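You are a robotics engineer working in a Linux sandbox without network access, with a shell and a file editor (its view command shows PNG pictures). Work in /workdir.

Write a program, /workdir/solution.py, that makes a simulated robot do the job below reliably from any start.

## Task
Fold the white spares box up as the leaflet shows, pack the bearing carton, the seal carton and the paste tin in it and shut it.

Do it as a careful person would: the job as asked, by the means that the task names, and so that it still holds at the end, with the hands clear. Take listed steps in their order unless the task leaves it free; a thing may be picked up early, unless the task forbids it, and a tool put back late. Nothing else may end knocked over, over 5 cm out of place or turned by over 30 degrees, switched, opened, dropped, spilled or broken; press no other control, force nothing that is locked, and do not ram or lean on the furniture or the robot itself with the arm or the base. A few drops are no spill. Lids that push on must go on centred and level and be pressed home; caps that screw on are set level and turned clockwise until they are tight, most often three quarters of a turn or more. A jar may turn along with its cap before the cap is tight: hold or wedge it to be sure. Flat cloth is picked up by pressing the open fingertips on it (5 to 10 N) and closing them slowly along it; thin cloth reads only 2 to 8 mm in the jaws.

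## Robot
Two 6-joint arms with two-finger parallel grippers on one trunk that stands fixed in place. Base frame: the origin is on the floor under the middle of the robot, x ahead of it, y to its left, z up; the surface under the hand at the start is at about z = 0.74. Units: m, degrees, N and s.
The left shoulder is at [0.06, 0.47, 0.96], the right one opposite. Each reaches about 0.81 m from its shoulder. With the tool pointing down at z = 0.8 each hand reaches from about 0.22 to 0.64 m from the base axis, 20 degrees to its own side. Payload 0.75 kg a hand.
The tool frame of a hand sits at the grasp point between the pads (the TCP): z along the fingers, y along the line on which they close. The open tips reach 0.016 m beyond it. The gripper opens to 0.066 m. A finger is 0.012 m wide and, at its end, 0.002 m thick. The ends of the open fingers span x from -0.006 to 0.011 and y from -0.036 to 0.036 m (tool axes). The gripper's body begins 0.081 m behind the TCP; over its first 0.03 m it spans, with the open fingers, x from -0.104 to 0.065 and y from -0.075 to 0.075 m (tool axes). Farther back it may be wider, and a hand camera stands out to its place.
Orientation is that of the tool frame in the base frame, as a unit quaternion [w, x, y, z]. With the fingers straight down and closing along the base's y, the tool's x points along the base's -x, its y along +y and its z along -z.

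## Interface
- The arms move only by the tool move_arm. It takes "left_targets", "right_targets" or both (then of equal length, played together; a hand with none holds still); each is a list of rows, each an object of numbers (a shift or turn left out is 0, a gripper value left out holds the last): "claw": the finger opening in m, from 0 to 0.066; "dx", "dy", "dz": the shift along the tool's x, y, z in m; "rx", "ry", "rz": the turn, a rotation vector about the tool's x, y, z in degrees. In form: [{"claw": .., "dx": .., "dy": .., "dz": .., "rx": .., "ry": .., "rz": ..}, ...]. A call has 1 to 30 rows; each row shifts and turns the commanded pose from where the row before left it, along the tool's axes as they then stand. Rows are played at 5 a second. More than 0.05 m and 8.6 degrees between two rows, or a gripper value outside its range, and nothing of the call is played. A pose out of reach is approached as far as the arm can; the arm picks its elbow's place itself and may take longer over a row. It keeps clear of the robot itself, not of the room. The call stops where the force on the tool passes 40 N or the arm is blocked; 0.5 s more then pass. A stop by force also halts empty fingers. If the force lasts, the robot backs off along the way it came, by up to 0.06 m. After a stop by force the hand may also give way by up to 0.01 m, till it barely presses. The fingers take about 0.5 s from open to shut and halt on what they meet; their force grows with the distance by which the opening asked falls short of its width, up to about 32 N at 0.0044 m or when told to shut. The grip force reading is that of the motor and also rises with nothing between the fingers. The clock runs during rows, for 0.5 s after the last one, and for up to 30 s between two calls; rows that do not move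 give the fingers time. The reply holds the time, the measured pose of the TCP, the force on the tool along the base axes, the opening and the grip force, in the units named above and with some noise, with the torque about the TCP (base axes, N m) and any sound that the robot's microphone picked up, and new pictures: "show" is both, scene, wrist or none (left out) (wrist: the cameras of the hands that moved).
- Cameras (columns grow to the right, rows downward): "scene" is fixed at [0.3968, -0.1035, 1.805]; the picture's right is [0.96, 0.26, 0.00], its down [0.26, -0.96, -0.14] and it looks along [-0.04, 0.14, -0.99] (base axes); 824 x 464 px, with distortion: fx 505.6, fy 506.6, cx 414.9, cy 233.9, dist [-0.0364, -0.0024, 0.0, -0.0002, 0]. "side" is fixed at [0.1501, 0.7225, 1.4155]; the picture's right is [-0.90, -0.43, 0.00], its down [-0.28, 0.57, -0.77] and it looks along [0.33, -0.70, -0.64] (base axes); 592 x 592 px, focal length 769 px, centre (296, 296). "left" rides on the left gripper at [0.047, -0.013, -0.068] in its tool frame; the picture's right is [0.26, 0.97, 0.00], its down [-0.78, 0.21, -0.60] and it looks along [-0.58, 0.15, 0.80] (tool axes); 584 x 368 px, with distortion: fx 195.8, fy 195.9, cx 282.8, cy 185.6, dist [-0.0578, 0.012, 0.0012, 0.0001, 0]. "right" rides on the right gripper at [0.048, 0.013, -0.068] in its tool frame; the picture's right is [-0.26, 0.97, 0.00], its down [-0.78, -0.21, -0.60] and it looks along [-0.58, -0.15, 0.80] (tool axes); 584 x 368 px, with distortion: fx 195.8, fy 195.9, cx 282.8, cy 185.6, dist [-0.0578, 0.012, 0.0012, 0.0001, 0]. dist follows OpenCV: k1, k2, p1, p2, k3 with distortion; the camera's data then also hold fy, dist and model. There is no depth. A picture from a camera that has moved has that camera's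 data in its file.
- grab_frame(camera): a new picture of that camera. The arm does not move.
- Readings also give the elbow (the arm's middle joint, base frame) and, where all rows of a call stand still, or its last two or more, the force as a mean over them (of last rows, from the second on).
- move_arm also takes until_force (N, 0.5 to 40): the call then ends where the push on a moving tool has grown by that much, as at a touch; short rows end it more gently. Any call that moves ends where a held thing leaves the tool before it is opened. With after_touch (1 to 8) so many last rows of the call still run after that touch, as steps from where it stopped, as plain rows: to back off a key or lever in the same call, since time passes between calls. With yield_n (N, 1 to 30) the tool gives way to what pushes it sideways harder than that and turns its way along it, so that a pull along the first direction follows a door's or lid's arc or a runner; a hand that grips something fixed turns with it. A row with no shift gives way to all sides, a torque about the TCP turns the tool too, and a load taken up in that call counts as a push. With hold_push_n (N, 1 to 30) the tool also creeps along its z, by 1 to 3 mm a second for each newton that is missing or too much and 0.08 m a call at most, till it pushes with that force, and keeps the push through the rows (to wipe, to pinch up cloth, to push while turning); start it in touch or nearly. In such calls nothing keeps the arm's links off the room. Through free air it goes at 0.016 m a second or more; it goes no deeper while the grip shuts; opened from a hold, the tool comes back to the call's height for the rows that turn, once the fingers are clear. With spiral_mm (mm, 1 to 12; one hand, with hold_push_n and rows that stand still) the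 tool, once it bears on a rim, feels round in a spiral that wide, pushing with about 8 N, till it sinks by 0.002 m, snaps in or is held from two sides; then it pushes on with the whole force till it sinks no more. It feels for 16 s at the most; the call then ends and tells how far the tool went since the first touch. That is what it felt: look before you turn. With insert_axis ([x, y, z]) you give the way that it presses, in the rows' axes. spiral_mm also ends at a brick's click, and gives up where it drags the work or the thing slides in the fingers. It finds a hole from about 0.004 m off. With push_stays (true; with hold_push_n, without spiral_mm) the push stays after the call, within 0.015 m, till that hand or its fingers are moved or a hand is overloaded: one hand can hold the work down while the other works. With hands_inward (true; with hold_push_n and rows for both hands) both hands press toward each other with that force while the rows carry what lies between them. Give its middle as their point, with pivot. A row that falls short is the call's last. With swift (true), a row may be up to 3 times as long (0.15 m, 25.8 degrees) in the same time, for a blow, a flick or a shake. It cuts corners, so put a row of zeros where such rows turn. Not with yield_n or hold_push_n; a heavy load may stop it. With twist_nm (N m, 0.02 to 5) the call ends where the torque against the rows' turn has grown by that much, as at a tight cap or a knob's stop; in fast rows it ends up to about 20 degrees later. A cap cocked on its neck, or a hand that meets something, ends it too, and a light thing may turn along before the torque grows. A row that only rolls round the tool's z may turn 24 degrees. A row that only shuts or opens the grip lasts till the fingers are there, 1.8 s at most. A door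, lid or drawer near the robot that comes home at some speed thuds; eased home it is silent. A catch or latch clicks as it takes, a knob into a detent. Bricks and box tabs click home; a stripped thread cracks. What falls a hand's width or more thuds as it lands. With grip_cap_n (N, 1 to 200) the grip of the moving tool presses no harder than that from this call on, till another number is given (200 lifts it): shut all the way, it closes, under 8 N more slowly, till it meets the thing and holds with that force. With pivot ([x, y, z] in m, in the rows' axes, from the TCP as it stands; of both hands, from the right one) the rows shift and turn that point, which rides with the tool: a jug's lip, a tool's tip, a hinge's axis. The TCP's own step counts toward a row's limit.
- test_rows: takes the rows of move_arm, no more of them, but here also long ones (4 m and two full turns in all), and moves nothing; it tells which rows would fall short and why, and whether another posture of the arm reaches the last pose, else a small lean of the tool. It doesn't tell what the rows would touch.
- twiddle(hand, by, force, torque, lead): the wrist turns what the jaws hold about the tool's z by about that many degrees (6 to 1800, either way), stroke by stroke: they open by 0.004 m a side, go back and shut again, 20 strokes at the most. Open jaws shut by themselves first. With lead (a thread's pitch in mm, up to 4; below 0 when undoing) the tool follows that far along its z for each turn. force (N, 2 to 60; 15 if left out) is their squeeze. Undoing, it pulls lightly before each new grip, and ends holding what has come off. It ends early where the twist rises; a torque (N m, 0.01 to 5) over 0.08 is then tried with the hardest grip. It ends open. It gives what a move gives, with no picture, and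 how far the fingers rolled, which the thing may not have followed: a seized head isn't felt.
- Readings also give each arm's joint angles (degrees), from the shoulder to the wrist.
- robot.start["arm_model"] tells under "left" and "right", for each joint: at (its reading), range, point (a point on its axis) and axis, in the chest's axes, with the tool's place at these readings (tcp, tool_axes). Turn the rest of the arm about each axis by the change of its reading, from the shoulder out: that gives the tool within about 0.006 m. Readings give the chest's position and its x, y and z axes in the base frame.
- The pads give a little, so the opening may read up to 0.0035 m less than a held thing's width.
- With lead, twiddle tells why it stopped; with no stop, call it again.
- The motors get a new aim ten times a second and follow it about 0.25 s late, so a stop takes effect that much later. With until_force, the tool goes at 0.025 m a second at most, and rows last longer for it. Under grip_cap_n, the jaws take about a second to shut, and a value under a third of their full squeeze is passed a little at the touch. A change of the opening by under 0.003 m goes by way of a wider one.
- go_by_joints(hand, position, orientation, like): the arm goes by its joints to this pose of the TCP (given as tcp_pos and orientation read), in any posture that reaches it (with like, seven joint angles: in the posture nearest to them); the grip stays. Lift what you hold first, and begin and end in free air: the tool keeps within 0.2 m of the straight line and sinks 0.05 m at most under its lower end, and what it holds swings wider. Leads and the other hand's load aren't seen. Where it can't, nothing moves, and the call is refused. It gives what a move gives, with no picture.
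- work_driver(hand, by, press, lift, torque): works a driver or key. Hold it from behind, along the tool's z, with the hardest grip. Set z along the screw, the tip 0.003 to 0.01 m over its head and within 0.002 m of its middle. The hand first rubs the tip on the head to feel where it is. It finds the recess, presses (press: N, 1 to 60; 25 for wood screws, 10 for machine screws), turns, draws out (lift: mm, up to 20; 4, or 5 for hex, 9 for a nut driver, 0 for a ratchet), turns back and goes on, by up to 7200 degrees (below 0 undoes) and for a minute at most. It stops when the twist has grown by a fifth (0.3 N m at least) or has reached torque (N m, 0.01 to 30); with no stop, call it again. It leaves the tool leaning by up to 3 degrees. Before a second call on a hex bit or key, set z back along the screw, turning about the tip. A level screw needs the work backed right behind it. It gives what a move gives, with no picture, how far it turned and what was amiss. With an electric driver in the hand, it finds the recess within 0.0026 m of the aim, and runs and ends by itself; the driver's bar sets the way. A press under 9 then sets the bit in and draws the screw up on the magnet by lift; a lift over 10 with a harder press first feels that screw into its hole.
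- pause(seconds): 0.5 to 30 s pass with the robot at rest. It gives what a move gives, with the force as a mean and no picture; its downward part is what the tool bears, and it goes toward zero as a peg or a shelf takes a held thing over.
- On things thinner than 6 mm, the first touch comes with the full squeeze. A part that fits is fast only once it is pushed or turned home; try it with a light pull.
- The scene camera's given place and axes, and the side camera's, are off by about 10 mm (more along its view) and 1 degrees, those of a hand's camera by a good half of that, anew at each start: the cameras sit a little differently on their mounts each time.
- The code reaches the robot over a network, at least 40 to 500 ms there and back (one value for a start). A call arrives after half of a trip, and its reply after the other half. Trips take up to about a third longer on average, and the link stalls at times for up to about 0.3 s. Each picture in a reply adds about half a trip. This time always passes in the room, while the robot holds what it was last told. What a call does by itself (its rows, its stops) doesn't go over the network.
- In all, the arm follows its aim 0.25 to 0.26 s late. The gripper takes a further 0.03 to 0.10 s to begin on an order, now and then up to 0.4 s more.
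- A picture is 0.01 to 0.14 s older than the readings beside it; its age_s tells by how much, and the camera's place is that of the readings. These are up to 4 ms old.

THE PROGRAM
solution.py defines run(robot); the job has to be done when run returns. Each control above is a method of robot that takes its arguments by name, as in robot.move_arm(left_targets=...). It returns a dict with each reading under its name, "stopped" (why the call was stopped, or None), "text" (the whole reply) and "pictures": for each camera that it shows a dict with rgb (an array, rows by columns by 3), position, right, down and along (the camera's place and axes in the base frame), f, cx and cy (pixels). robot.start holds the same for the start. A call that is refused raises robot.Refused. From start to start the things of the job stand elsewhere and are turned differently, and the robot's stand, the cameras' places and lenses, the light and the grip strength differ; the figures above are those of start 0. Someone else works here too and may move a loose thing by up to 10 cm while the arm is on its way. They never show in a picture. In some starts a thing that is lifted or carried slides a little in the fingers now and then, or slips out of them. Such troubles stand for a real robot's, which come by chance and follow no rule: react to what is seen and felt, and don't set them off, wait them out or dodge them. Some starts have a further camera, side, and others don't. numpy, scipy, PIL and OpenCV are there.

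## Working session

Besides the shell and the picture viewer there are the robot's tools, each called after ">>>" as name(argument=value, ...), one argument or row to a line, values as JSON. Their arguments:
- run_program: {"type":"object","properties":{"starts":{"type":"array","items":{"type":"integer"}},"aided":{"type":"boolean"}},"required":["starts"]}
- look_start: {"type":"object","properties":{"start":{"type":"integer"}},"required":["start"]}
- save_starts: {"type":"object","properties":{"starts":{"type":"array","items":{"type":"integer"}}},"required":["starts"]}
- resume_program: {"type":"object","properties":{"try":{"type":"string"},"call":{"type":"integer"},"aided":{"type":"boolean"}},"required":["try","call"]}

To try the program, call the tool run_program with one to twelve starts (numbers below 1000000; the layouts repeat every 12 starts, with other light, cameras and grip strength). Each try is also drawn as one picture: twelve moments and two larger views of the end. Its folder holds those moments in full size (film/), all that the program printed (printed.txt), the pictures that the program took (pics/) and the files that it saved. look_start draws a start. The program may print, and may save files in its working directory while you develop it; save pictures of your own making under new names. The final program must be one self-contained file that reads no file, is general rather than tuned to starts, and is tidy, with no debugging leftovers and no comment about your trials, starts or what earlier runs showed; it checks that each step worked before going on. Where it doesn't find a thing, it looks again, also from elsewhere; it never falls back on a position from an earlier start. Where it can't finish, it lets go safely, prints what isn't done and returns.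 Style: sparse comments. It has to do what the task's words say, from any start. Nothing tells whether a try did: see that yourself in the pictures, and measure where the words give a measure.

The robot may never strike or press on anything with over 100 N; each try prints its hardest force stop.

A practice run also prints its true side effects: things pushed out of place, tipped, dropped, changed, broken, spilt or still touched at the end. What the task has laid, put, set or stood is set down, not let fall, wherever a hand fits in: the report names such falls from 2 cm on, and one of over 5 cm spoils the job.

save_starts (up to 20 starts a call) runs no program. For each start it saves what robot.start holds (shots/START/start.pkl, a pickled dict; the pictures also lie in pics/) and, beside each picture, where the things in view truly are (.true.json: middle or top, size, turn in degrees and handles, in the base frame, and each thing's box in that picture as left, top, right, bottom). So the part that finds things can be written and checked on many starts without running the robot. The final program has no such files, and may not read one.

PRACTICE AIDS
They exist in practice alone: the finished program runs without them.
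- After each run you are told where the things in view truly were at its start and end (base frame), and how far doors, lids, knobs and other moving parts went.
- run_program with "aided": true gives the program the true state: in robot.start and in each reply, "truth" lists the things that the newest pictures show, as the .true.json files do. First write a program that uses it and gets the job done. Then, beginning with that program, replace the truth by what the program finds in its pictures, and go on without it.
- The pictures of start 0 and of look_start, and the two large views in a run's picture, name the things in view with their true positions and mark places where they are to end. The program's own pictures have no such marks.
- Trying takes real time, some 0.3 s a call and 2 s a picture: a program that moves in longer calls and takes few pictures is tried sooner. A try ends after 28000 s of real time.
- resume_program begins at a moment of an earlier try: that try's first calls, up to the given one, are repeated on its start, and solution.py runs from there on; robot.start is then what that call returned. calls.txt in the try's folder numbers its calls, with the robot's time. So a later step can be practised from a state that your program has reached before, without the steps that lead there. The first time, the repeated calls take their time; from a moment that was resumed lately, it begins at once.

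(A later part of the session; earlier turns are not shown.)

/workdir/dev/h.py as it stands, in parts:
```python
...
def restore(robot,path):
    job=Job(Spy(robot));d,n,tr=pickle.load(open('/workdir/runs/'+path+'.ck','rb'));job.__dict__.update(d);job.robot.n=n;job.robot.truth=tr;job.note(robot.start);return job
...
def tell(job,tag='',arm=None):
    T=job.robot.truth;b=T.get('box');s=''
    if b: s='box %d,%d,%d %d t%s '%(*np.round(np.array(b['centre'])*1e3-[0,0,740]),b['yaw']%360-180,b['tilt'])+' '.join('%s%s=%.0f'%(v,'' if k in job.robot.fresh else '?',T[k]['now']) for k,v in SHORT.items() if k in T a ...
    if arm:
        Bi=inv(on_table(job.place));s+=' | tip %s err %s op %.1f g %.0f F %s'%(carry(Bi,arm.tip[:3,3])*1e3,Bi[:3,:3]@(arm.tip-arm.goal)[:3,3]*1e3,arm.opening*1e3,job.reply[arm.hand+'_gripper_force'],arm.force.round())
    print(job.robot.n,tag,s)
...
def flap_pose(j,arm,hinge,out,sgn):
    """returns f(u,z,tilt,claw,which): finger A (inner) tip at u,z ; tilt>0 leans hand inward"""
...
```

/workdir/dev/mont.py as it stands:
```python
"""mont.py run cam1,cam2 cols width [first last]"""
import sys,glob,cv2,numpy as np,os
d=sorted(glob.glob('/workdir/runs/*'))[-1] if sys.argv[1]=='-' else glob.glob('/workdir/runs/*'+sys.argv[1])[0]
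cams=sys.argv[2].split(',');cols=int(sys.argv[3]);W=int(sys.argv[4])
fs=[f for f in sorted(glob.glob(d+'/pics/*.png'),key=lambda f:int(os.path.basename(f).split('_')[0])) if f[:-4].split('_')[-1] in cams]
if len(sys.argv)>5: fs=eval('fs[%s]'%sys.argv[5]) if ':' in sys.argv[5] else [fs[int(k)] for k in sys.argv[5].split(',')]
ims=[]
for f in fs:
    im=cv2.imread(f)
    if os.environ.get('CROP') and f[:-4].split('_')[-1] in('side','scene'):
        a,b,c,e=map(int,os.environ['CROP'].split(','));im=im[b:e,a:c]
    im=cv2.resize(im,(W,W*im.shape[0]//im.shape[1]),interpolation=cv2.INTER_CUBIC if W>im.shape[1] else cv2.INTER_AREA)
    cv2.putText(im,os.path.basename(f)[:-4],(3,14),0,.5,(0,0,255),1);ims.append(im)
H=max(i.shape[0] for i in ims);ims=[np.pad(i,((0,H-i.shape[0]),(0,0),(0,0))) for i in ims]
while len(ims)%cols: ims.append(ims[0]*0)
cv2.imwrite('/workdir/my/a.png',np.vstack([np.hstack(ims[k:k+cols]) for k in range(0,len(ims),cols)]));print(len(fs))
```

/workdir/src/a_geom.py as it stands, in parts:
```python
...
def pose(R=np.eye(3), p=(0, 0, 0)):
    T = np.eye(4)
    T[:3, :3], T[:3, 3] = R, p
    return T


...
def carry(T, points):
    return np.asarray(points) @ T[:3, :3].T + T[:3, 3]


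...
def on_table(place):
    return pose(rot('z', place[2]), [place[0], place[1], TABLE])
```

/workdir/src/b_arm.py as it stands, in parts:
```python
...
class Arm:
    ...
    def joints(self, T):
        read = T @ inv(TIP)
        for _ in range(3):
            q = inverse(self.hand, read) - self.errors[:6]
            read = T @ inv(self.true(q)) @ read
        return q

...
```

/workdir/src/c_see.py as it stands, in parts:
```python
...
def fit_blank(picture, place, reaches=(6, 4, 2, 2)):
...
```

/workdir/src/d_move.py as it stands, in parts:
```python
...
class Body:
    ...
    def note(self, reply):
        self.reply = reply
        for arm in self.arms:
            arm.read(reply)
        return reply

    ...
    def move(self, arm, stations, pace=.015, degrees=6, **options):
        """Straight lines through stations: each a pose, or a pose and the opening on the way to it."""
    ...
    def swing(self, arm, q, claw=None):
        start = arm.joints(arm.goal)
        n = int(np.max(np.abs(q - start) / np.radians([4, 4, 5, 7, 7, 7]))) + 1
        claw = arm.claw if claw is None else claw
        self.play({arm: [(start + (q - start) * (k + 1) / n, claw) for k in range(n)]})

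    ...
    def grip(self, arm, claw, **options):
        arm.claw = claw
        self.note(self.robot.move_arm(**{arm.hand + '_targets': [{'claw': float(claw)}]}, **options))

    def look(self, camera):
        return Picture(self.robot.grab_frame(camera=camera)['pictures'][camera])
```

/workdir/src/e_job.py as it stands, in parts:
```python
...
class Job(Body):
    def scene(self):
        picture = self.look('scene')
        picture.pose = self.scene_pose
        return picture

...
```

```bash
cd /workdir; dev/l;python3 dev/mont.py - side,right 2 600 1:
```

```text
== /workdir/runs/008_start4
66 down box 407,-38,1 12 t0  | tip [ -96.  -225.1    1.8] err [ 2.  -0.1  3.5] op 66.0 g 0 F [ 0.  0. 14.]
67 close box 406,-38,2 12 t0  | tip [ -98.2 -225.2    1.1] err [-0.3 -0.2  2.8] op 53.4 g 8 F [-5. -1. 18.]
69 lift -1 box 410,-36,2 12 t0 Wn=2 | tip [ -94.4 -223.8    1.7] err [2.5 1.2 4.2] op 52.9 g 6 F [-10.  -5.   9.]
70 lift 1 box 411,-36,2 12 t0 Wn=4 | tip [ -93.3 -223.4    2.9] err [3.3 1.6 4.4] op 52.7 g 8 F [-9. -5. 10.]
71 lift 3 box 411,-35,2 12 t0 Wn=7 | tip [ -92.9 -223.5    3.6] err [3.6 1.5 4.2] op 52.7 g 8 F [-10.  -4.   8.]
72 lift 6 box 411,-35,2 12 t0 Wn=10 | tip [ -93.  -223.8    4.8] err [3.4 1.2 4. ] op 52.4 g 7 F [-8. -5.  8.]
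73 lift 10 box 412,-35,2 12 t0 Wn=15 | tip [ -92.3 -223.5    6.8] err [3.7 1.5 4.2] op 52.0 g 7 F [-9. -6. 10.]
74 lift 20 box 410,-36,1 11 t0  | tip [ -92.5 -224.1    8. ] err [2.2 0.9 1. ] op 29.7 g 0 F [-9. -4.  3.]
75 lift 30 box 410,-36,2 11 t0  | tip [ -81.  -225.     5.5] err [2.1 0.  0. ] op 0.0 g 7 F [-9. -4.  3.]
76 lift 40 box 412,-35,2 12 t0  | tip [ -69.7 -224.7    2.4] err [0.5 0.3 4.4] op 0.0 g 7 F [-13.  -6.  10.]
78 open box 420,-32,2 11 t0 Wn=1 K=1 | tip [ -90.2 -224.3   22.3] err [3.  0.7 2. ] op 59.3 g 0 F [12.  5. -4.]
79 wait box 420,-32,2 11 t0 Wn=1 K=1 | tip [ -90.6 -224.2   22.6] err [2.5 0.8 2.3] op 59.3 g 0 F [ 8.  4. -3.]
80 wait box 420,-32,2 11 t0 Wn=1 K=1 | tip [ -90.7 -224.3   22.7] err [2.5 0.7 2.4] op 59.3 g 0 F [ 7.  3. -3.]
81 up box 420,-32,2 11 t0 Wn=1 K=1 | tip [ -93.5 -225.5   75.2] err [ 2.7 -0.5  0.2] op 59.3 g 0 F [ 9.  5. -2.]
86 down box 420,-32,2 11 t0 Wn=1 K=1 | tip [ -95.5 -225.5    2. ] err [ 2.4 -0.5  3.6] op 64.6 g 1 F [ 0. -0. 11.]
87 close box 422,-32,2 11 t0 Wn=1 K=1 | tip [ -96.7 -225.4    1.1] err [ 1.3 -0.4  2.8] op 48.8 g 13 F [-5. -3. 15.]
89 lift -1 box 429,-28,2 12 t0 Wn=4 K=1 | tip [ -94.2 -223.4    2.5] err [5.  1.6 4.9] op 35.9 g 14 F [-7. -4. 11.]
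90 lift 1 box 436,-25,2 12 t0 Wn=7 K=1 | tip [ -88.4 -222.3    3.8] err [4.4 2.7 5.4] op 31.1 g 14 F [-9. -5.  9.]
91 lift 3 box 438,-24,2 12 t0 Wn=8 K=1 | tip [ -86.  -222.3    4.7] err [4.3 2.7 5.8] op 30.6 g 13 F [-11.  -4.  11.]
92 lift 6 box 439,-24,2 12 t0 Wn=11 K=1 | tip [ -85.4 -222.3    6. ] err [4.6 2.7 6.4] op 30.6 g 14 F [-11.  -5.  12.]
93 lift 10 box 439,-26,2 11 t0 K=1 | tip [ -85.9 -223.8    2.8] err [4.  1.2 2.1] op 0.0 g 14 F [-8. -4.  4.]
94 lift 20 box 443,-21,2 13 t0 K=1 | tip [ -72.7 -223.1    2.6] err [2.1 1.9 4.5] op 0.0 g 14 F [-11.  -6.  10.]
95 lift 30 box 443,-21,2 13 t0 K=1 | tip [ -72.2 -223.3    2.4] err [2.6 1.7 4.4] op 0.0 g 14 F [-13.  -4.  11.]
96 lift 40 box 443,-21,2 13 t0 K=1 | tip [ -71.9 -223.1    2.6] err [2.9 1.9 4.5] op 0.0 g 13 F [-12.  -4.  10.]
98 open box 447,-19,2 13 t0 K=1 | tip [ -94.2 -224.    22.5] err [3.6 1.  2.2] op 60.0 g 0 F [12.  6. -5.]
99 wait box 447,-19,2 13 t0 K=1 | tip [ -94.7 -223.9   22.8] err [3.1 1.1 2.5] op 60.3 g 0 F [ 9.  5. -4.]
100 wait box 447,-19,2 13 t0 K=1 | tip [ -94.9 -223.8   23.1] err [2.9 1.2 2.8] op 60.3 g 0 F [ 7.  4. -3.]
101 up box 447,-19,2 13 t0 K=1 | tip [ -98.1 -225.8   76.1] err [ 2.6 -0.8  1. ] op 60.3 g 0 F [10.  4. -3.]
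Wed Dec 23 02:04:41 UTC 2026
5
```

```bash
cd /workdir && cat > solution.py <<'EOF'
import sys; sys.path.insert(0,'/workdir/dev')
from h import *
def run(robot):
    j=restore(robot,'005_start4/cal'); a=j.right; l=j.left; B=on_table(j.place)
    P=lambda z: pose(aim(-60,45,0),carry(B,np.array([0,-90,z])*MM))
    print(np.degrees(l.joints(P(0))))
    j.swing(l,l.joints(P(50))); j.move(l,[P(12)]); j.move(l,[P(-3)],pace=.004); tell(j,'hold',l)
    j.place,_=fit_blank(j.scene(),j.place)
    f=flap_pose(j,a,(0,-285.5),(0,-1),1)
    print(np.degrees(a.joints(f(55,0,-55,40,1)[0])))
    j.swing(a,a.joints(f(55,80,-55,40,1)[0]),.04); j.look('right')
    j.move(a,[f(55,10,-55,40,1)]); j.move(a,[f(55,-1,-55,40,1)],pace=.004); tell(j,'down',a)
    for u in (48,44,41,38,35,31,26): j.move(a,[f(u,-1,-55,40,1)],pace=.002); tell(j,'in %d'%u,a)
    j.look('side');j.look('right')
    for z in (3,6,10,15,20,25): j.move(a,[f(26,z,-55,40,1)],pace=.002); tell(j,'up %d'%z,a)
    j.look('side');j.look('right')
    j.move(a,[f(60,25,-55,40,1)]); tell(j,'out',a)
EOF
```

```text
(no output)
```

>>> resume_program(
  try="005_start4",
  call=62,
  aided=true,
)

```text
start 4: the program ran to its end; ended at 140 s after 27 calls; force stops 0; side effects: spares box back is still touched; picture: runs/009_start4/film.png
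truly, at the start (base frame, m): white spares box middle [0.407, -0.038, 0.741], turned -168.0 degrees; bearing carton middle [0.426, 0.224, 0.749], turned -112.0 degrees; white spares box inside top [0.408, -0.04, 0.743], turned -168.0 degrees; seal carton middle [0.584, 0.336, 0.749], turned 152.0 degrees; paste tin middle [0.33, 0.27, 0.749], turned -89.0 degrees; white spares box right side middle [0.297, -0.061, 0.741], turned to 0.0 degrees (shut 90.0, open 0.0); white spares box right front ear middle [0.276, 0.044, 0.741], turned to -0.0 degrees (shut 90.0, open 0.0); white spares box front wall middle [0.385, 0.067, 0.741], turned to -0.0 degrees (shut 90.0, open 0.0); white spares box right back ear middle [0.319, -0.165, 0.741], turned to 0.0 degrees (shut 90.0, open 0.0); white spares box wall top middle [0.379, 0.095, 0.741], turned to -0.0 degrees (shut 90.0, open 0.0); white spares box inner wall middle [0.374, 0.123, 0.741], turned to -0.0 degrees (shut 90.0, open 0.0); white spares box back wall middle [0.429, -0.143, 0.741], turned to -0.0 degrees (shut 90.0, open 0.0); white spares box left side middle [0.517, -0.015, 0.741], turned to 0.0 degrees (shut 90.0, open 0.0); white spares box left front ear middle [0.495, 0.09, 0.741], turned to -0.0 degrees (shut 90.0, open 0.0); white spares box right lid wing middle [0.351, -0.267, 0.741], turned to 0.0 degrees (shut 90.0, open 0.0); white spares box left back ear middle [0.539, -0.119, 0.741], turned to 0.0 degrees (shut 90.0, open 0.0)
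truly, at the end (base frame, m): white spares box middle [0.407, -0.028, 0.741], turned -168.0 degrees; bearing carton middle [0.426, 0.224, 0.749], turned -112.0 degrees; white spares box inside top [0.407, -0.029, 0.743], turned -168.0 degrees; seal carton middle [0.584, 0.336, 0.749], turned 152.0 degrees; paste tin middle [0.33, 0.27, 0.749], turned -89.0 degrees; white spares box back wall middle [0.428, -0.133, 0.741], turned to -0.0 degrees (shut 90.0, open 0.0); white spares box lid flap middle [0.468, -0.328, 0.742], turned to 0.8 degrees (shut 90.0, open 0.0); white spares box right back ear middle [0.318, -0.155, 0.742], turned to 0.1 degrees (shut 90.0, open 0.0); white spares box lid middle [0.449, -0.233, 0.742], turned to 0.1 degrees (shut 90.0, open 0.0); white spares box left back ear middle [0.538, -0.11, 0.742], turned to 0.1 degrees (shut 90.0, open 0.0); white spares box right side middle [0.297, -0.05, 0.742], turned to 0.0 degrees (shut 90.0, open 0.0); white spares box left side middle [0.516, -0.005, 0.742], turned to 0.0 degrees (shut 90.0, open 0.0); white spares box right lid wing middle [0.35, -0.256, 0.742], turned to 0.0 degrees (shut 90.0, open 0.0); white spares box left lid wing middle [0.549, -0.216, 0.742], turned to 0.0 degrees (shut 90.0, open 0.0); push cap middle [0.49, -0.555, 0.746], turned -90.0 degrees; white spares box front wall middle [0.385, 0.077, 0.742], turned to 0.0 degrees (shut 90.0, open 0.0)
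truly, parts that move: white spares box right side turns from 90 (shut) to 0 (open) degrees: 0 at the start, 0 to 0 on the way, 0 at the end; white spares box right front ear turns from 90 (shut) to 0 (open) degrees: -0 at the start, -0 to -0 on the way, -0 at the end; white spares box front wall turns from 90 (shut) to 0 (open) degrees: -0 at the start, -0 to -0 on the way, 0 at the end; white spares box right back ear turns from 90 (shut) to 0 (open) degrees: 0 at the start, 0 to 0.1 on the way, 0.1 at the end; white spares box wall top turns from 90 (shut) to 0 (open) degrees: -0 at the start, -0 to -0 on the way, -0 at the end; white spares box inner wall turns from 90 (shut) to 0 (open) degrees: -0 at the start, -0 to -0 on the way, -0 at the end; white spares box back wall turns from 90 (shut) to 0 (open) degrees: -0 at the start, -0 to -0 on the way, -0 at the end; white spares box left side turns from 90 (shut) to 0 (open) degrees: 0 at the start, 0 to 0 on the way, 0 at the end
```

```bash
cd /workdir; dev/l;python3 dev/mont.py - side,right 2 600 1:
```

```text
== /workdir/runs/009_start4
[-56.8  62.2  58.1  -9.7  17.5   7.7]
65 hold box 408,-39,1 12 t0  | tip [  1.5 -93.9   7. ] err [ 1.5 -3.9 10. ] op 66.0 g 0 F [-8. 11.  9.]
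[ -8.3  48.8  91.6  53.1  75.2 130.7]
71 down box 408,-39,1 12 t0  | tip [   2.8 -331.    17. ] err [ 2.8 -2.   1.6] op 39.3 g 0 F [-12.   1.   7.]
72 in 48 box 408,-39,1 12 t0  | tip [   2.7 -325.4   17.2] err [ 2.7 -3.4  1.8] op 39.8 g 0 F [ 9. -3. -5.]
73 in 44 box 408,-39,1 12 t0  | tip [   2.7 -321.6   17.2] err [ 2.7 -3.6  1.8] op 40.0 g 0 F [10. -5. -4.]
74 in 41 box 408,-39,1 12 t0  | tip [   2.5 -320.9   17. ] err [ 2.5 -5.9  1.6] op 39.1 g 0 F [ 5. -8.  8.]
75 in 38 box 408,-39,1 12 t0  | tip [   2.8 -321.    16.8] err [ 2.8 -9.   1.4] op 38.6 g 0 F [  8. -10.  10.]
76 in 35 box 408,-39,1 12 t0  | tip [   2.9 -320.8   16.8] err [  2.9 -11.8   1.4] op 38.6 g 0 F [  8. -12.  10.]
77 in 31 box 408,-39,1 12 t0  | tip [   3.2 -318.3   16.9] err [  3.2 -13.3   1.5] op 38.9 g 0 F [  7. -12.  11.]
78 in 26 box 407,-32,1 12 t0  | tip [   4.3 -308.5   17.3] err [ 4.3 -8.5  1.9] op 40.5 g 1 F [10. -7. -4.]
81 up 3 box 406,-29,1 12 t0  | tip [   2.3 -305.    19. ] err [ 2.3 -5.  -0.4] op 40.5 g 1 F [10. -4. -7.]
82 up 6 box 406,-28,1 12 t0 L=1 | tip [   2.5 -304.7   21.8] err [ 2.5 -4.7 -0.6] op 40.5 g 2 F [10. -3. -8.]
83 up 10 box 406,-28,1 12 t0 L=3 | tip [   1.9 -304.2   26.2] err [ 1.9 -4.2 -0.2] op 40.5 g 1 F [ 7. -3. -6.]
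84 up 15 box 406,-28,1 12 t0 L=4 | tip [   2.  -304.    31.5] err [ 2.  -3.9  0.1] op 40.3 g 0 F [ 9. -3. -8.]
85 up 20 box 406,-28,1 12 t0 L=5 | tip [   1.4 -303.4   36.4] err [ 1.4 -3.3  0. ] op 40.3 g 0 F [10. -4. -6.]
86 up 25 box 407,-28,1 12 t0 K=1 | tip [  -0.8 -300.5   40.1] err [-0.8 -0.4 -1.3] op 40.0 g 0 F [ 5. -0. -6.]
89 out box 407,-28,1 12 t0 K=1 | tip [   1.2 -335.3   41.1] err [ 1.2 -1.3 -0.3] op 40.0 g 0 F [-10.   2.   4.]
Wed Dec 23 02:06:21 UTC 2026
4
```

```bash
cd /workdir && sed -i "s/%s%s=%.0f/%s%s=%.1f/; s/abs(T\[k\]\['now'\])>.6/abs(T[k]['now'])>1.5/" dev/h.py && cat > solution.py <<'EOF'
import sys; sys.path.insert(0,'/workdir/dev')
from h import *
def run(robot):
    j=restore(robot,'005_start4/cal'); a=j.right
    for cap,press,A0,c0 in ((8,-3,-17,64),(11,-9,-9,56),(11,-9,-17,64)):
        f=flap_pose(j,a,(-83,-225),(-1,0),1)
        j.swing(a,a.joints(f(A0,60,-3,c0)[0]),c0*MM); j.look('right')
        j.move(a,[f(A0,15,-3,c0)]); j.move(a,[f(A0,1,-3,c0)],pace=.004); tell(j,'down',a)
        j.grip(a,0.,grip_cap_n=8); tell(j,'close',a)
        c=a.opening*1e3;A=41.6-c+1
        j.move(a,[(f(A,press,-3,a.opening*1e3)[0],0.)])
        for th in (0,4,8,11,14,17,20,24,28,33,38,44):
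            j.move(a,[(f(A,press,th,a.opening*1e3)[0],0.)],degrees=2,grip_cap_n=cap); tell(j,'lift %d'%th,a)
            if j.robot.truth['right lid wing']['now']<th/2: break
        j.move(a,[f(A,3,th,60)]*3,grip_cap_n=200); tell(j,'open',a)
        j.move(a,[f(A,60,th,60)]); tell(j,'up',a)
        if j.robot.truth['right lid wing']['now']>4: break
        j.place,_=fit_blank(j.scene(),j.place)
    for k in range(2): j.note(j.robot.pause(seconds=10)); tell(j,'wait',a)
EOF
```

```text
(no output)
```

>>> resume_program(
  try="005_start4",
  call=62,
  aided=true,
)

```text
start 4: the program ran to its end; ended at 176 s after 35 calls; force stops 0; side effects: none; picture: runs/010_start4/film.png
truly, at the start (base frame, m): white spares box middle [0.407, -0.038, 0.741], turned -168.0 degrees; bearing carton middle [0.426, 0.224, 0.749], turned -112.0 degrees; white spares box inside top [0.408, -0.04, 0.743], turned -168.0 degrees; seal carton middle [0.584, 0.336, 0.749], turned 152.0 degrees; paste tin middle [0.33, 0.27, 0.749], turned -89.0 degrees; white spares box right side middle [0.297, -0.061, 0.741], turned to 0.0 degrees (shut 90.0, open 0.0); white spares box right front ear middle [0.276, 0.044, 0.741], turned to -0.0 degrees (shut 90.0, open 0.0); white spares box front wall middle [0.385, 0.067, 0.741], turned to -0.0 degrees (shut 90.0, open 0.0); white spares box right back ear middle [0.319, -0.165, 0.741], turned to 0.0 degrees (shut 90.0, open 0.0); white spares box wall top middle [0.379, 0.095, 0.741], turned to -0.0 degrees (shut 90.0, open 0.0); white spares box inner wall middle [0.374, 0.123, 0.741], turned to -0.0 degrees (shut 90.0, open 0.0); white spares box back wall middle [0.429, -0.143, 0.741], turned to -0.0 degrees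 (shut 90.0, open 0.0); white spares box left side middle [0.517, -0.015, 0.741], turned to 0.0 degrees (shut 90.0, open 0.0); white spares box left front ear middle [0.495, 0.09, 0.741], turned to -0.0 degrees (shut 90.0, open 0.0); white spares box right lid wing middle [0.351, -0.267, 0.741], turned to 0.0 degrees (shut 90.0, open 0.0); white spares box left back ear middle [0.539, -0.119, 0.741], turned to 0.0 degrees (shut 90.0, open 0.0)
truly, at the end (base frame, m): white spares box middle [0.422, -0.033, 0.742], turned -169.0 degrees; bearing carton middle [0.426, 0.224, 0.749], turned -112.0 degrees; white spares box inside top [0.423, -0.035, 0.743], turned -169.0 degrees; seal carton middle [0.584, 0.336, 0.749], turned 152.0 degrees; paste tin middle [0.33, 0.27, 0.749], turned -89.0 degrees; white spares box right lid wing middle [0.364, -0.261, 0.748], turned to 18.7 degrees (shut 90.0, open 0.0); white spares box lid middle [0.462, -0.239, 0.741], turned to 0.1 degrees (shut 90.0, open 0.0); white spares box right back ear middle [0.333, -0.159, 0.742], turned to 0.0 degrees (shut 90.0, open 0.0); white spares box lid flap middle [0.481, -0.334, 0.742], turned to 0.7 degrees (shut 90.0, open 0.0); white spares box back wall middle [0.443, -0.138, 0.742], turned to -0.1 degrees (shut 90.0, open 0.0); white spares box left lid wing middle [0.563, -0.222, 0.742], turned to 0.2 degrees (shut 90.0, open 0.0); white spares box right side middle [0.312, -0.054, 0.742], turned to 0.1 degrees (shut 90.0, open 0.0); white spares box left back ear middle [0.553, -0.117, 0.742], turned to -0.0 degrees (shut 90.0, open 0.0); white spares box left side middle [0.533, -0.012, 0.742], turned to 0.0 degrees (shut 90.0, open 0.0); push cap middle [0.49, -0.555, 0.746],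 turned -90.0 degrees; white spares box right front ear middle [0.292, 0.051, 0.742], turned to 0.0 degrees (shut 90.0, open 0.0)
truly, parts that move: white spares box right side turns from 90 (shut) to 0 (open) degrees: 0 at the start, 0 to 0.1 on the way, 0.1 at the end; white spares box right front ear turns from 90 (shut) to 0 (open) degrees: -0 at the start, -0 to -0 on the way, 0 at the end; white spares box front wall turns from 90 (shut) to 0 (open) degrees: -0 at the start, -0 to -0 on the way, -0 at the end; white spares box right back ear turns from 90 (shut) to 0 (open) degrees: 0 at the start, 0 to 0 on the way, 0 at the end; white spares box wall top turns from 90 (shut) to 0 (open) degrees: -0 at the start, -0 to -0 on the way, -0 at the end; white spares box inner wall turns from 90 (shut) to 0 (open) degrees: -0 at the start, -0 to -0 on the way, -0 at the end; white spares box back wall turns from 90 (shut) to 0 (open) degrees: -0 at the start, -0.1 to -0 on the way, -0.1 at the end; white spares box left side turns from 90 (shut) to 0 (open) degrees: 0 at the start, 0 to 0 on the way, 0 at the end
```

```bash
cd /workdir; dev/l
```

```text
== /workdir/runs/010_start4
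66 down box 407,-38,1 12 t0  | tip [ -96.5 -224.7    1.9] err [1.4 0.3 2.6] op 66.0 g 0 F [0. 1. 9.]
67 close box 407,-38,2 12 t0  | tip [ -99.  -224.4    1.4] err [-1.   0.6  2.1] op 52.2 g 6 F [-5. -3.  9.]
69 lift 0 box 410,-37,2 11 t0 Wn=2.8 | tip [ -96.1 -223.8    2.2] err [3.4 1.2 5.2] op 52.0 g 8 F [-9. -5. 12.]
70 lift 4 box 411,-36,2 11 t0 Wn=7.8 | tip [ -95.2 -223.4    3.9] err [4.1 1.6 5. ] op 51.7 g 7 F [-9. -6. 11.]
71 lift 8 box 411,-36,2 11 t0 Wn=12.5 | tip [ -95.  -223.8    5.9] err [4.  1.2 5.3] op 51.5 g 7 F [-10.  -4.  10.]
72 lift 11 box 411,-37,2 11 t0  | tip [ -93.9 -223.6    6.7] err [4.8 1.4 4.7] op 47.8 g 0 F [-7. -5.  9.]
73 open box 413,-36,2 11 t0  | tip [-101.8 -224.     9.9] err [1.1 1.  1.1] op 60.0 g 0 F [ 7.  5. -5.]
74 up box 413,-36,2 11 t0  | tip [-100.4 -224.4   66.6] err [2.4 0.6 0.9] op 60.0 g 0 F [-2. -0. -6.]
79 down box 413,-36,2 11 t0  | tip [-100.3 -224.6    1.4] err [1.6 0.4 1.9] op 56.1 g 0 F [-0. -1. 10.]
80 close box 413,-36,2 11 t0  | tip [-100.7 -224.4    1.1] err [1.3 0.6 1.6] op 47.1 g 7 F [-3. -2.  8.]
82 lift 0 box 420,-33,2 11 t0 Wn=2.5 | tip [ -95.4 -222.7    1.9] err [ 6.7  2.3 10.8] op 46.7 g 11 F [-15.  -7.  23.]
83 lift 4 box 420,-33,2 11 t0 Wn=6.9 | tip [ -94.9 -222.8    3.5] err [ 6.9  2.2 10.8] op 46.5 g 11 F [-13.  -6.  23.]
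84 lift 8 box 420,-33,2 11 t0 Wn=11.1 | tip [ -94.6 -222.6    4.9] err [ 7.   2.4 10.6] op 46.2 g 10 F [-14.  -6.  22.]
85 lift 11 box 420,-33,2 11 t0 Wn=14.5 | tip [ -94.5 -222.6    6. ] err [ 6.7  2.4 10.6] op 46.2 g 10 F [-12.  -7.  22.]
86 lift 14 box 420,-33,2 11 t0 Wn=17.9 | tip [ -94.3 -222.9    7.6] err [ 6.6  2.1 11. ] op 46.0 g 11 F [-13.  -8.  20.]
87 lift 17 box 420,-33,2 11 t0 Wn=21.1 | tip [ -93.8 -222.8    8.4] err [ 6.7  2.2 10.6] op 45.8 g 10 F [-12.  -6.  20.]
88 lift 20 box 420,-33,2 11 t0 Wn=24.3 | tip [ -93.2 -222.7    9.6] err [ 6.8  2.3 10.7] op 45.5 g 9 F [-12.  -6.  22.]
89 lift 24 box 420,-33,2 11 t0 Wn=28.9 | tip [ -92.7 -223.    11. ] err [ 6.6  2.  10.7] op 45.3 g 10 F [-12.  -6.  21.]
90 lift 28 box 421,-33,2 11 t0 Wn=30.9 | tip [ -94.5 -222.8   11.6] err [ 4.   2.2 10. ] op 40.5 g 10 F [-10.  -5.  20.]
91 lift 33 box 421,-33,2 11 t0 Wn=35.9 | tip [ -93.4 -222.9   13.5] err [ 2.1  2.1 11.5] op 40.5 g 10 F [-17.  -9.  23.]
92 lift 38 box 421,-33,2 11 t0 Wn=41.0 | tip [ -92.  -222.6   15. ] err [ 2.4  2.4 11.5] op 40.3 g 10 F [-15.  -8.  22.]
93 lift 44 box 421,-33,2 11 t0 Wn=46.7 | tip [ -90.5 -222.6   16.7] err [ 2.5  2.4 11.7] op 40.0 g 10 F [-15.  -6.  22.]
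94 open box 422,-33,2 11 t0 Wn=18.7 | tip [ -98.7 -226.5   25.3] err [ 1.3 -1.5  1.4] op 60.0 g 0 F [11.  5. -5.]
95 up box 422,-33,2 11 t0 Wn=18.7 | tip [ -99.4 -224.3   80.7] err [ 0.7  0.7 -0.1] op 60.0 g 0 F [10.  5. -5.]
96 wait box 422,-33,2 11 t0 Wn=18.7 | tip [-100.2 -224.3   82.6] err [-0.1  0.7  1.8] op 60.0 g 0 F [ 6.  2. -4.]
97 wait box 422,-33,2 11 t0 Wn=18.7 | tip [-100.3 -224.4   84.4] err [-0.2  0.6  3.6] op 60.0 g 0 F [ 3.  1. -3.]
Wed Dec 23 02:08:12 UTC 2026
```

```bash
cd /workdir && ls -la . src dev runs my 2>/dev/null | head -120
```

```text
.:
total 44
drwxr-xr-x  9 agent agent 4096 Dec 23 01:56 .
drwxr-xr-x 22 root  root  4096 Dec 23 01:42 ..
drwxr-xr-x  3 agent agent 4096 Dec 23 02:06 dev
drwxr-xr-x  2 agent agent 4096 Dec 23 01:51 my
drwxr-xr-x  2 agent agent 4096 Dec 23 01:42 pics
drwxr-xr-x 13 agent agent 4096 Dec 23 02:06 runs
drwxr-xr-x 22 agent agent 4096 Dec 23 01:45 shots
-rw-r--r--  1 agent agent 1077 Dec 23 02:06 solution.py
drwxr-xr-x  2 agent agent 4096 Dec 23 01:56 src
drwxr-xr-x  3 agent agent 4096 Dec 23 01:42 start0

dev:
total 124996
drwxr-xr-x 3 agent agent     4096 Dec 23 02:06 .
drwxr-xr-x 9 agent agent     4096 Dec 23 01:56 ..
drwxr-xr-x 2 agent agent     4096 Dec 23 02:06 __pycache__
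-rw-r--r-- 1 agent agent 58695696 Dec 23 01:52 cal.pkl
-rw-r--r-- 1 agent agent     4032 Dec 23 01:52 cal.py
-rw-r--r-- 1 agent agent 69215879 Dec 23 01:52 cal2.pkl
-rw-r--r-- 1 agent agent     1409 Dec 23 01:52 cal2.py
-rw-r--r-- 1 agent agent     1659 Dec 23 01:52 cal3.py
-rw-r--r-- 1 agent agent     2262 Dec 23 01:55 fing.py
-rw-r--r-- 1 agent agent     1416 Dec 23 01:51 fr.py
-rw-r--r-- 1 agent agent      829 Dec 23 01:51 fr2.py
-rw-r--r-- 1 agent agent      739 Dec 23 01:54 gv.py
-rw-r--r-- 1 agent agent     2827 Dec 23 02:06 h.py
-rw-r--r-- 1 agent agent     1971 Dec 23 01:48 kin.py
-rwxr-xr-x 1 agent agent      129 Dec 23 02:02 l
-rw-r--r-- 1 agent agent     1168 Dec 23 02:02 mont.py
-rw-r--r-- 1 agent agent     1129 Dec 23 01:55 mount.pkl
-rw-r--r-- 1 agent agent     1082 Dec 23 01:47 rect.py
-rw-r--r-- 1 agent agent      336 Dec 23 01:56 t1.py
-rw-r--r-- 1 agent agent      436 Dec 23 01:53 tipv.py
-rw-r--r-- 1 agent agent      640 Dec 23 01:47 u.py

my:
total 13612
drwxr-xr-x 2 agent agent    4096 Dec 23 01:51 .
drwxr-xr-x 9 agent agent    4096 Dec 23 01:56 ..
-rw-r--r-- 1 agent agent 1798730 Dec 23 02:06 a.png
-rw-r--r-- 1 agent agent 3891225 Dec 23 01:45 all_scene.png
-rw-r--r-- 1 agent agent 3852833 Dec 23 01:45 all_side.png
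-rw-r--r-- 1 agent agent 2227292 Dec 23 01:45 leaf.png
-rw-r--r-- 1 agent agent 2147406 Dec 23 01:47 rect.png

runs:
total 52
drwxr-xr-x 13 agent agent 4096 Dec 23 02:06 .
drwxr-xr-x  9 agent agent 4096 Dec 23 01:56 ..
drwxr-xr-x  4 agent agent 4096 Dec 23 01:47 002_start0
drwxr-xr-x  4 agent agent 4096 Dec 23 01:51 003_start0
drwxr-xr-x  4 agent agent 4096 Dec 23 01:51 003_start4
drwxr-xr-x  4 agent agent 4096 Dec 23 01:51 003_start6
drwxr-xr-x  4 agent agent 4096 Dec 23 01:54 004_start4
drwxr-xr-x  4 agent agent 4096 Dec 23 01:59 005_start4
drwxr-xr-x  4 agent agent 4096 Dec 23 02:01 006_start4
drwxr-xr-x  4 agent agent 4096 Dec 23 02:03 007_start4
drwxr-xr-x  4 agent agent 4096 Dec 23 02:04 008_start4
drwxr-xr-x  4 agent agent 4096 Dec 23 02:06 009_start4
drwxr-xr-x  4 agent agent 4096 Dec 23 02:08 010_start4

src:
total 40
drwxr-xr-x 2 agent agent 4096 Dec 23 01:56 .
drwxr-xr-x 9 agent agent 4096 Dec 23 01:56 ..
-rw-r--r-- 1 agent agent 1620 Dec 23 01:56 a_geom.py
-rw-r--r-- 1 agent agent 4421 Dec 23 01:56 b_arm.py
-rw-r--r-- 1 agent agent 8308 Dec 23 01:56 c_see.py
-rw-r--r-- 1 agent agent 3762 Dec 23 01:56 d_move.py
-rw-r--r-- 1 agent agent 3057 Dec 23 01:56 e_job.py
```

```bash
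cd /workdir && cat src/a_geom.py src/b_arm.py src/d_move.py
```

```text
import cv2
import numpy as np
from scipy.ndimage import map_coordinates
from scipy.optimize import least_squares
from scipy.spatial.transform import Rotation

inv, norm = np.linalg.inv, np.linalg.norm
MM = 1e-3
TABLE = 0.74
CARD = 0.0028


class Failed(Exception):
    pass


# ---------------------------------------------------------------- geometry

def rot(axis, a):
    c, s = np.cos(a), np.sin(a)
    if axis == 'z':
        return np.array([[c, -s, 0], [s, c, 0], [0, 0, 1.]])
    if axis == 'y':
        return np.array([[c, 0, s], [0, 1., 0], [-s, 0, c]])
    return np.array([[1., 0, 0], [0, c, -s], [0, s, c]])


def turn(v):
    return cv2.Rodrigues(np.array(v, float))[0]


def turn_of(R):
    return Rotation.from_matrix(R).as_rotvec()


def pose(R=np.eye(3), p=(0, 0, 0)):
    T = np.eye(4)
    T[:3, :3], T[:3, 3] = R, p
    return T


def nudge(x):
    return pose(turn(x[:3]), x[3:6])


def carry(T, points):
    return np.asarray(points) @ T[:3, :3].T + T[:3, 3]


def unit(v):
    return np.asarray(v, float) / norm(v, axis=-1, keepdims=True)


def wrap(a):
    return (a + np.pi) % (2 * np.pi) - np.pi


def blend(A, B, s):
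    R = A[:3, :3] @ turn(s * turn_of(A[:3, :3].T @ B[:3, :3]))
    return pose(R, A[:3, 3] + s * (B[:3, 3] - A[:3, 3]))


def aim(azimuth, lean, roll):
    azimuth, lean, roll = np.radians([azimuth, lean, roll])
    return rot('z', azimuth) @ rot('y', np.pi - lean) @ rot('z', roll)


def axes(z, y):
    z = unit(z)
    x = unit(np.cross(y, z))
    return np.c_[x, np.cross(z, x), z]


def on_table(place):
    return pose(rot('z', place[2]), [place[0], place[1], TABLE])


# ---------------------------------------------------------------- arms

SIDE = {'left': 1, 'right': -1}
UPPER, CRANK, FORE, HAND = np.hypot(.3, .05955), np.arctan2(.05955, .3), .3, .19974
LOW = np.radians([-172, -100, 24, -172, -102, -172])
HIGH = np.radians([172, 69, 175, 172, 123, 172])
TIP = pose(p=[.0025, 0, .0155])
WIDE = 0.066


def shoulder(hand):
    return np.array([.06, .47 * SIDE[hand], .96])


def forward(hand, q):
    A = rot('z', q[0])
    B = A @ rot('y', q[1] + q[2])
    R = B @ rot('z', q[3]) @ rot('y', q[4]) @ rot('z', q[5])
    upper = (A @ rot('y', q[1] + CRANK))[:, 2]
    return pose(R, shoulder(hand) + UPPER * upper + FORE * B[:, 2] + HAND * R[:, 2])


def inverse(hand, T):
    w = T[:3, 3] - HAND * T[:3, 2] - shoulder(hand)
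    bend = np.arccos(np.clip((w @ w - UPPER ** 2 - FORE ** 2) / (2 * UPPER * FORE), -1, 1))
    q1, q3 = np.arctan2(w[1], w[0]), bend + CRANK
    q2 = (np.arctan2(np.hypot(w[0], w[1]), w[2]) - CRANK
          - np.arctan2(FORE * np.sin(bend), UPPER + FORE * np.cos(bend)))
    M = (rot('z', q1) @ rot('y', q2 + q3)).T @ T[:3, :3]
    return np.array([q1, q2, q3, np.arctan2(M[1, 2], M[0, 2]), np.arccos(np.clip(M[2, 2], -1, 1)),
                     np.arctan2(M[2, 1], -M[2, 0])])


def drag(q):
    """Middle and half width of the band by which each joint trails its command."""
    rising = .85 + 1.24 * np.sin(q[1] + CRANK) + .88 * np.sin(q[1] + q[2])
    plus = np.array([-.14, .22, .03, -.17, -.2, -.13])
    minus = np.array([.15, rising, .87, .17, .25, .17])
    return np.radians(plus + minus) / 2, np.radians(minus - plus) / 2


class Arm:
    """One arm. Its poses are true poses of the point between the fingertips' ends."""

    def __init__(self, hand):
        self.hand = hand
        self.errors = np.zeros(21)
        self.mount = None
        self.command = None
        self.way = np.zeros(6)
        self.trim = np.zeros(6)
        self.claw = WIDE

    def read(self, reply):
        w, x, y, z = reply[self.hand + '_orientation']
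        q = np.radians(np.delete(reply[self.hand + '_joint angles'], 2))
        q[[0, 3, 5]] *= -SIDE[self.hand]
        miss = reply[self.hand + '_tcp_pos'] - forward(self.hand, q)[:3, 3]
        J = self.jacobian(q)
        self.q = q + J.T @ np.linalg.solve(J @ J.T + .003 * np.eye(3), miss)
        self.opening = reply[self.hand + '_opening']
        self.force = np.array(reply[self.hand + '_contact_force'])

    def jacobian(self, q):
        at = forward(self.hand, q)[:3, 3]
        return np.array([forward(self.hand, q + d)[:3, 3] - at for d in 1e-5 * np.eye(6)]).T / 1e-5

    def true(self, q, errors=None):
        e = self.errors if errors is None else errors
        q = q + e[:6]
        q[2] += .011 * np.sin(q[1] + q[2])
        foot = shoulder(self.hand)
        base = pose(p=foot) @ nudge(e[6:12]) @ pose(p=-foot)
        return base @ forward(self.hand, q) @ TIP @ pose(p=e[12:15])

    def eye(self, errors=None):
        return self.mount @ nudge((self.errors if errors is None else errors)[15:])

    @property
    def tip(self):
        return self.true(self.q)

    def joints(self, T):
        read = T @ inv(TIP)
        for _ in range(3):
            q = inverse(self.hand, read) - self.errors[:6]
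            read = T @ inv(self.true(q)) @ read
        return q

    def reaches(self, T):
        q = self.joints(T)
        return bool(np.all(q > LOW) and np.all(q < HIGH))

    def commands(self, path):
        """Commanded poses that take the joints along path in spite of their friction."""
        at, out = self.q.copy(), []
        for q in path:
            step = q - at
            moves = (np.abs(step) > np.radians(.12)) | (step * self.way > 0)
            way = np.where(moves, np.sign(step), self.way)
            self.trim = self.trim * (way == self.way) * np.exp(-np.abs(step) / .2)
            self.way, at = way, np.where(moves, q, at)
            middle, half = drag(q)
            out.append(forward(self.hand, q - middle + half * way + self.trim))
        return out


def row_between(A, B):
    D = inv(A) @ B
    values = np.r_[D[:3, 3], np.degrees(turn_of(D[:3, :3]))]
    return dict(zip(('dx', 'dy', 'dz', 'rx', 'ry', 'rz'), map(float, values)))


def steps_between(A, B, shift, degrees):
    angle = np.degrees(norm(turn_of(A[:3, :3].T @ B[:3, :3])))
    return max(1, int(np.ceil(max(norm(B[:3, 3] - A[:3, 3]) / shift, angle / degrees) - 1e-6)))


# ---------------------------------------------------------------- moving

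class Body:
    def __init__(self, robot):
        self.robot = robot
        self.left, self.right = self.arms = Arm('left'), Arm('right')
        self.heard = ''
        self.note(robot.start)

    def note(self, reply):
        self.reply = reply
        for arm in self.arms:
            arm.read(reply)
        return reply

    def jump(self, arm, q):
        """Goes by joints; afterwards the commanded pose is known exactly."""
        T = forward(arm.hand, q - drag(q)[0])
        x, y, z, w = Rotation.from_matrix(T[:3, :3]).as_quat()
        like = np.degrees(q)
        like[[0, 3, 5]] *= -SIDE[arm.hand]
        self.note(self.robot.go_by_joints(hand=arm.hand, position=T[:3, 3].tolist(),
                                          orientation=[float(v) for v in (w, x, y, z)],
                                          like=np.insert(like, 2, 0).tolist()))
        arm.command, arm.goal = T, arm.true(q)
        arm.way, arm.trim = np.zeros(6), np.zeros(6)

    def play(self, paths, **options):
        """paths: for each arm that moves, equally many pairs of joint angles and opening."""
        poses = {arm: [arm.command] + arm.commands([q for q, _ in path]) for arm, path in paths.items()}
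        rows = {arm: [] for arm in paths}
        for k in range(len(next(iter(paths.values())))):
            n = max(steps_between(p[k], p[k + 1], .048, 8.4) for p in poses.values())
            for arm, p in poses.items():
                between = [blend(p[k], p[k + 1], i / n) for i in range(n + 1)]
                claw = float(np.clip(paths[arm][k][1], 0, WIDE))
                for A, B in zip(between, between[1:]):
                    rows[arm].append(row_between(A, B))
                    if claw != arm.claw:
                        rows[arm][-1]['claw'] = arm.claw = claw
        for arm, path in paths.items():
            arm.command, arm.goal = poses[arm][-1], arm.true(path[-1][0])
        for k in range(0, len(next(iter(rows.values()))), 30):
            targets = {arm.hand + '_targets': part[k:k + 30] for arm, part in rows.items()}
            if self.note(self.robot.move_arm(**targets, **options))['stopped']:
                raise Failed('an arm was stopped: ' + self.reply['stopped'])

    def move(self, arm, stations, pace=.015, degrees=6, **options):
        """Straight lines through stations: each a pose, or a pose and the opening on the way to it."""
        path, at, claw = [], arm.goal, arm.claw
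        for station in stations:
            T, claw = station if isinstance(station, tuple) else (station, claw)
            n = steps_between(at, T, pace, degrees)
            path += [(arm.joints(blend(at, T, (k + 1) / n)), claw) for k in range(n)]
            at = T
        self.play({arm: path}, **options)

    def swing(self, arm, q, claw=None):
        start = arm.joints(arm.goal)
        n = int(np.max(np.abs(q - start) / np.radians([4, 4, 5, 7, 7, 7]))) + 1
        claw = arm.claw if claw is None else claw
        self.play({arm: [(start + (q - start) * (k + 1) / n, claw) for k in range(n)]})

    def settle(self, arm, within=.001, tries=3):
        goal = arm.goal
        q = arm.joints(goal)
        for _ in range(tries):
            if norm(arm.tip[:3, 3] - goal[:3, 3]) < within:
                break
            short = q - arm.q
            arm.trim = arm.trim + short * (short * arm.way > 0)
            self.play({arm: [(q, arm.claw)]})

    def grip(self, arm, claw, **options):
        arm.claw = claw
        self.note(self.robot.move_arm(**{arm.hand + '_targets': [{'claw': float(claw)}]}, **options))

    def look(self, camera):
        return Picture(self.robot.grab_frame(camera=camera)['pictures'][camera])
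```

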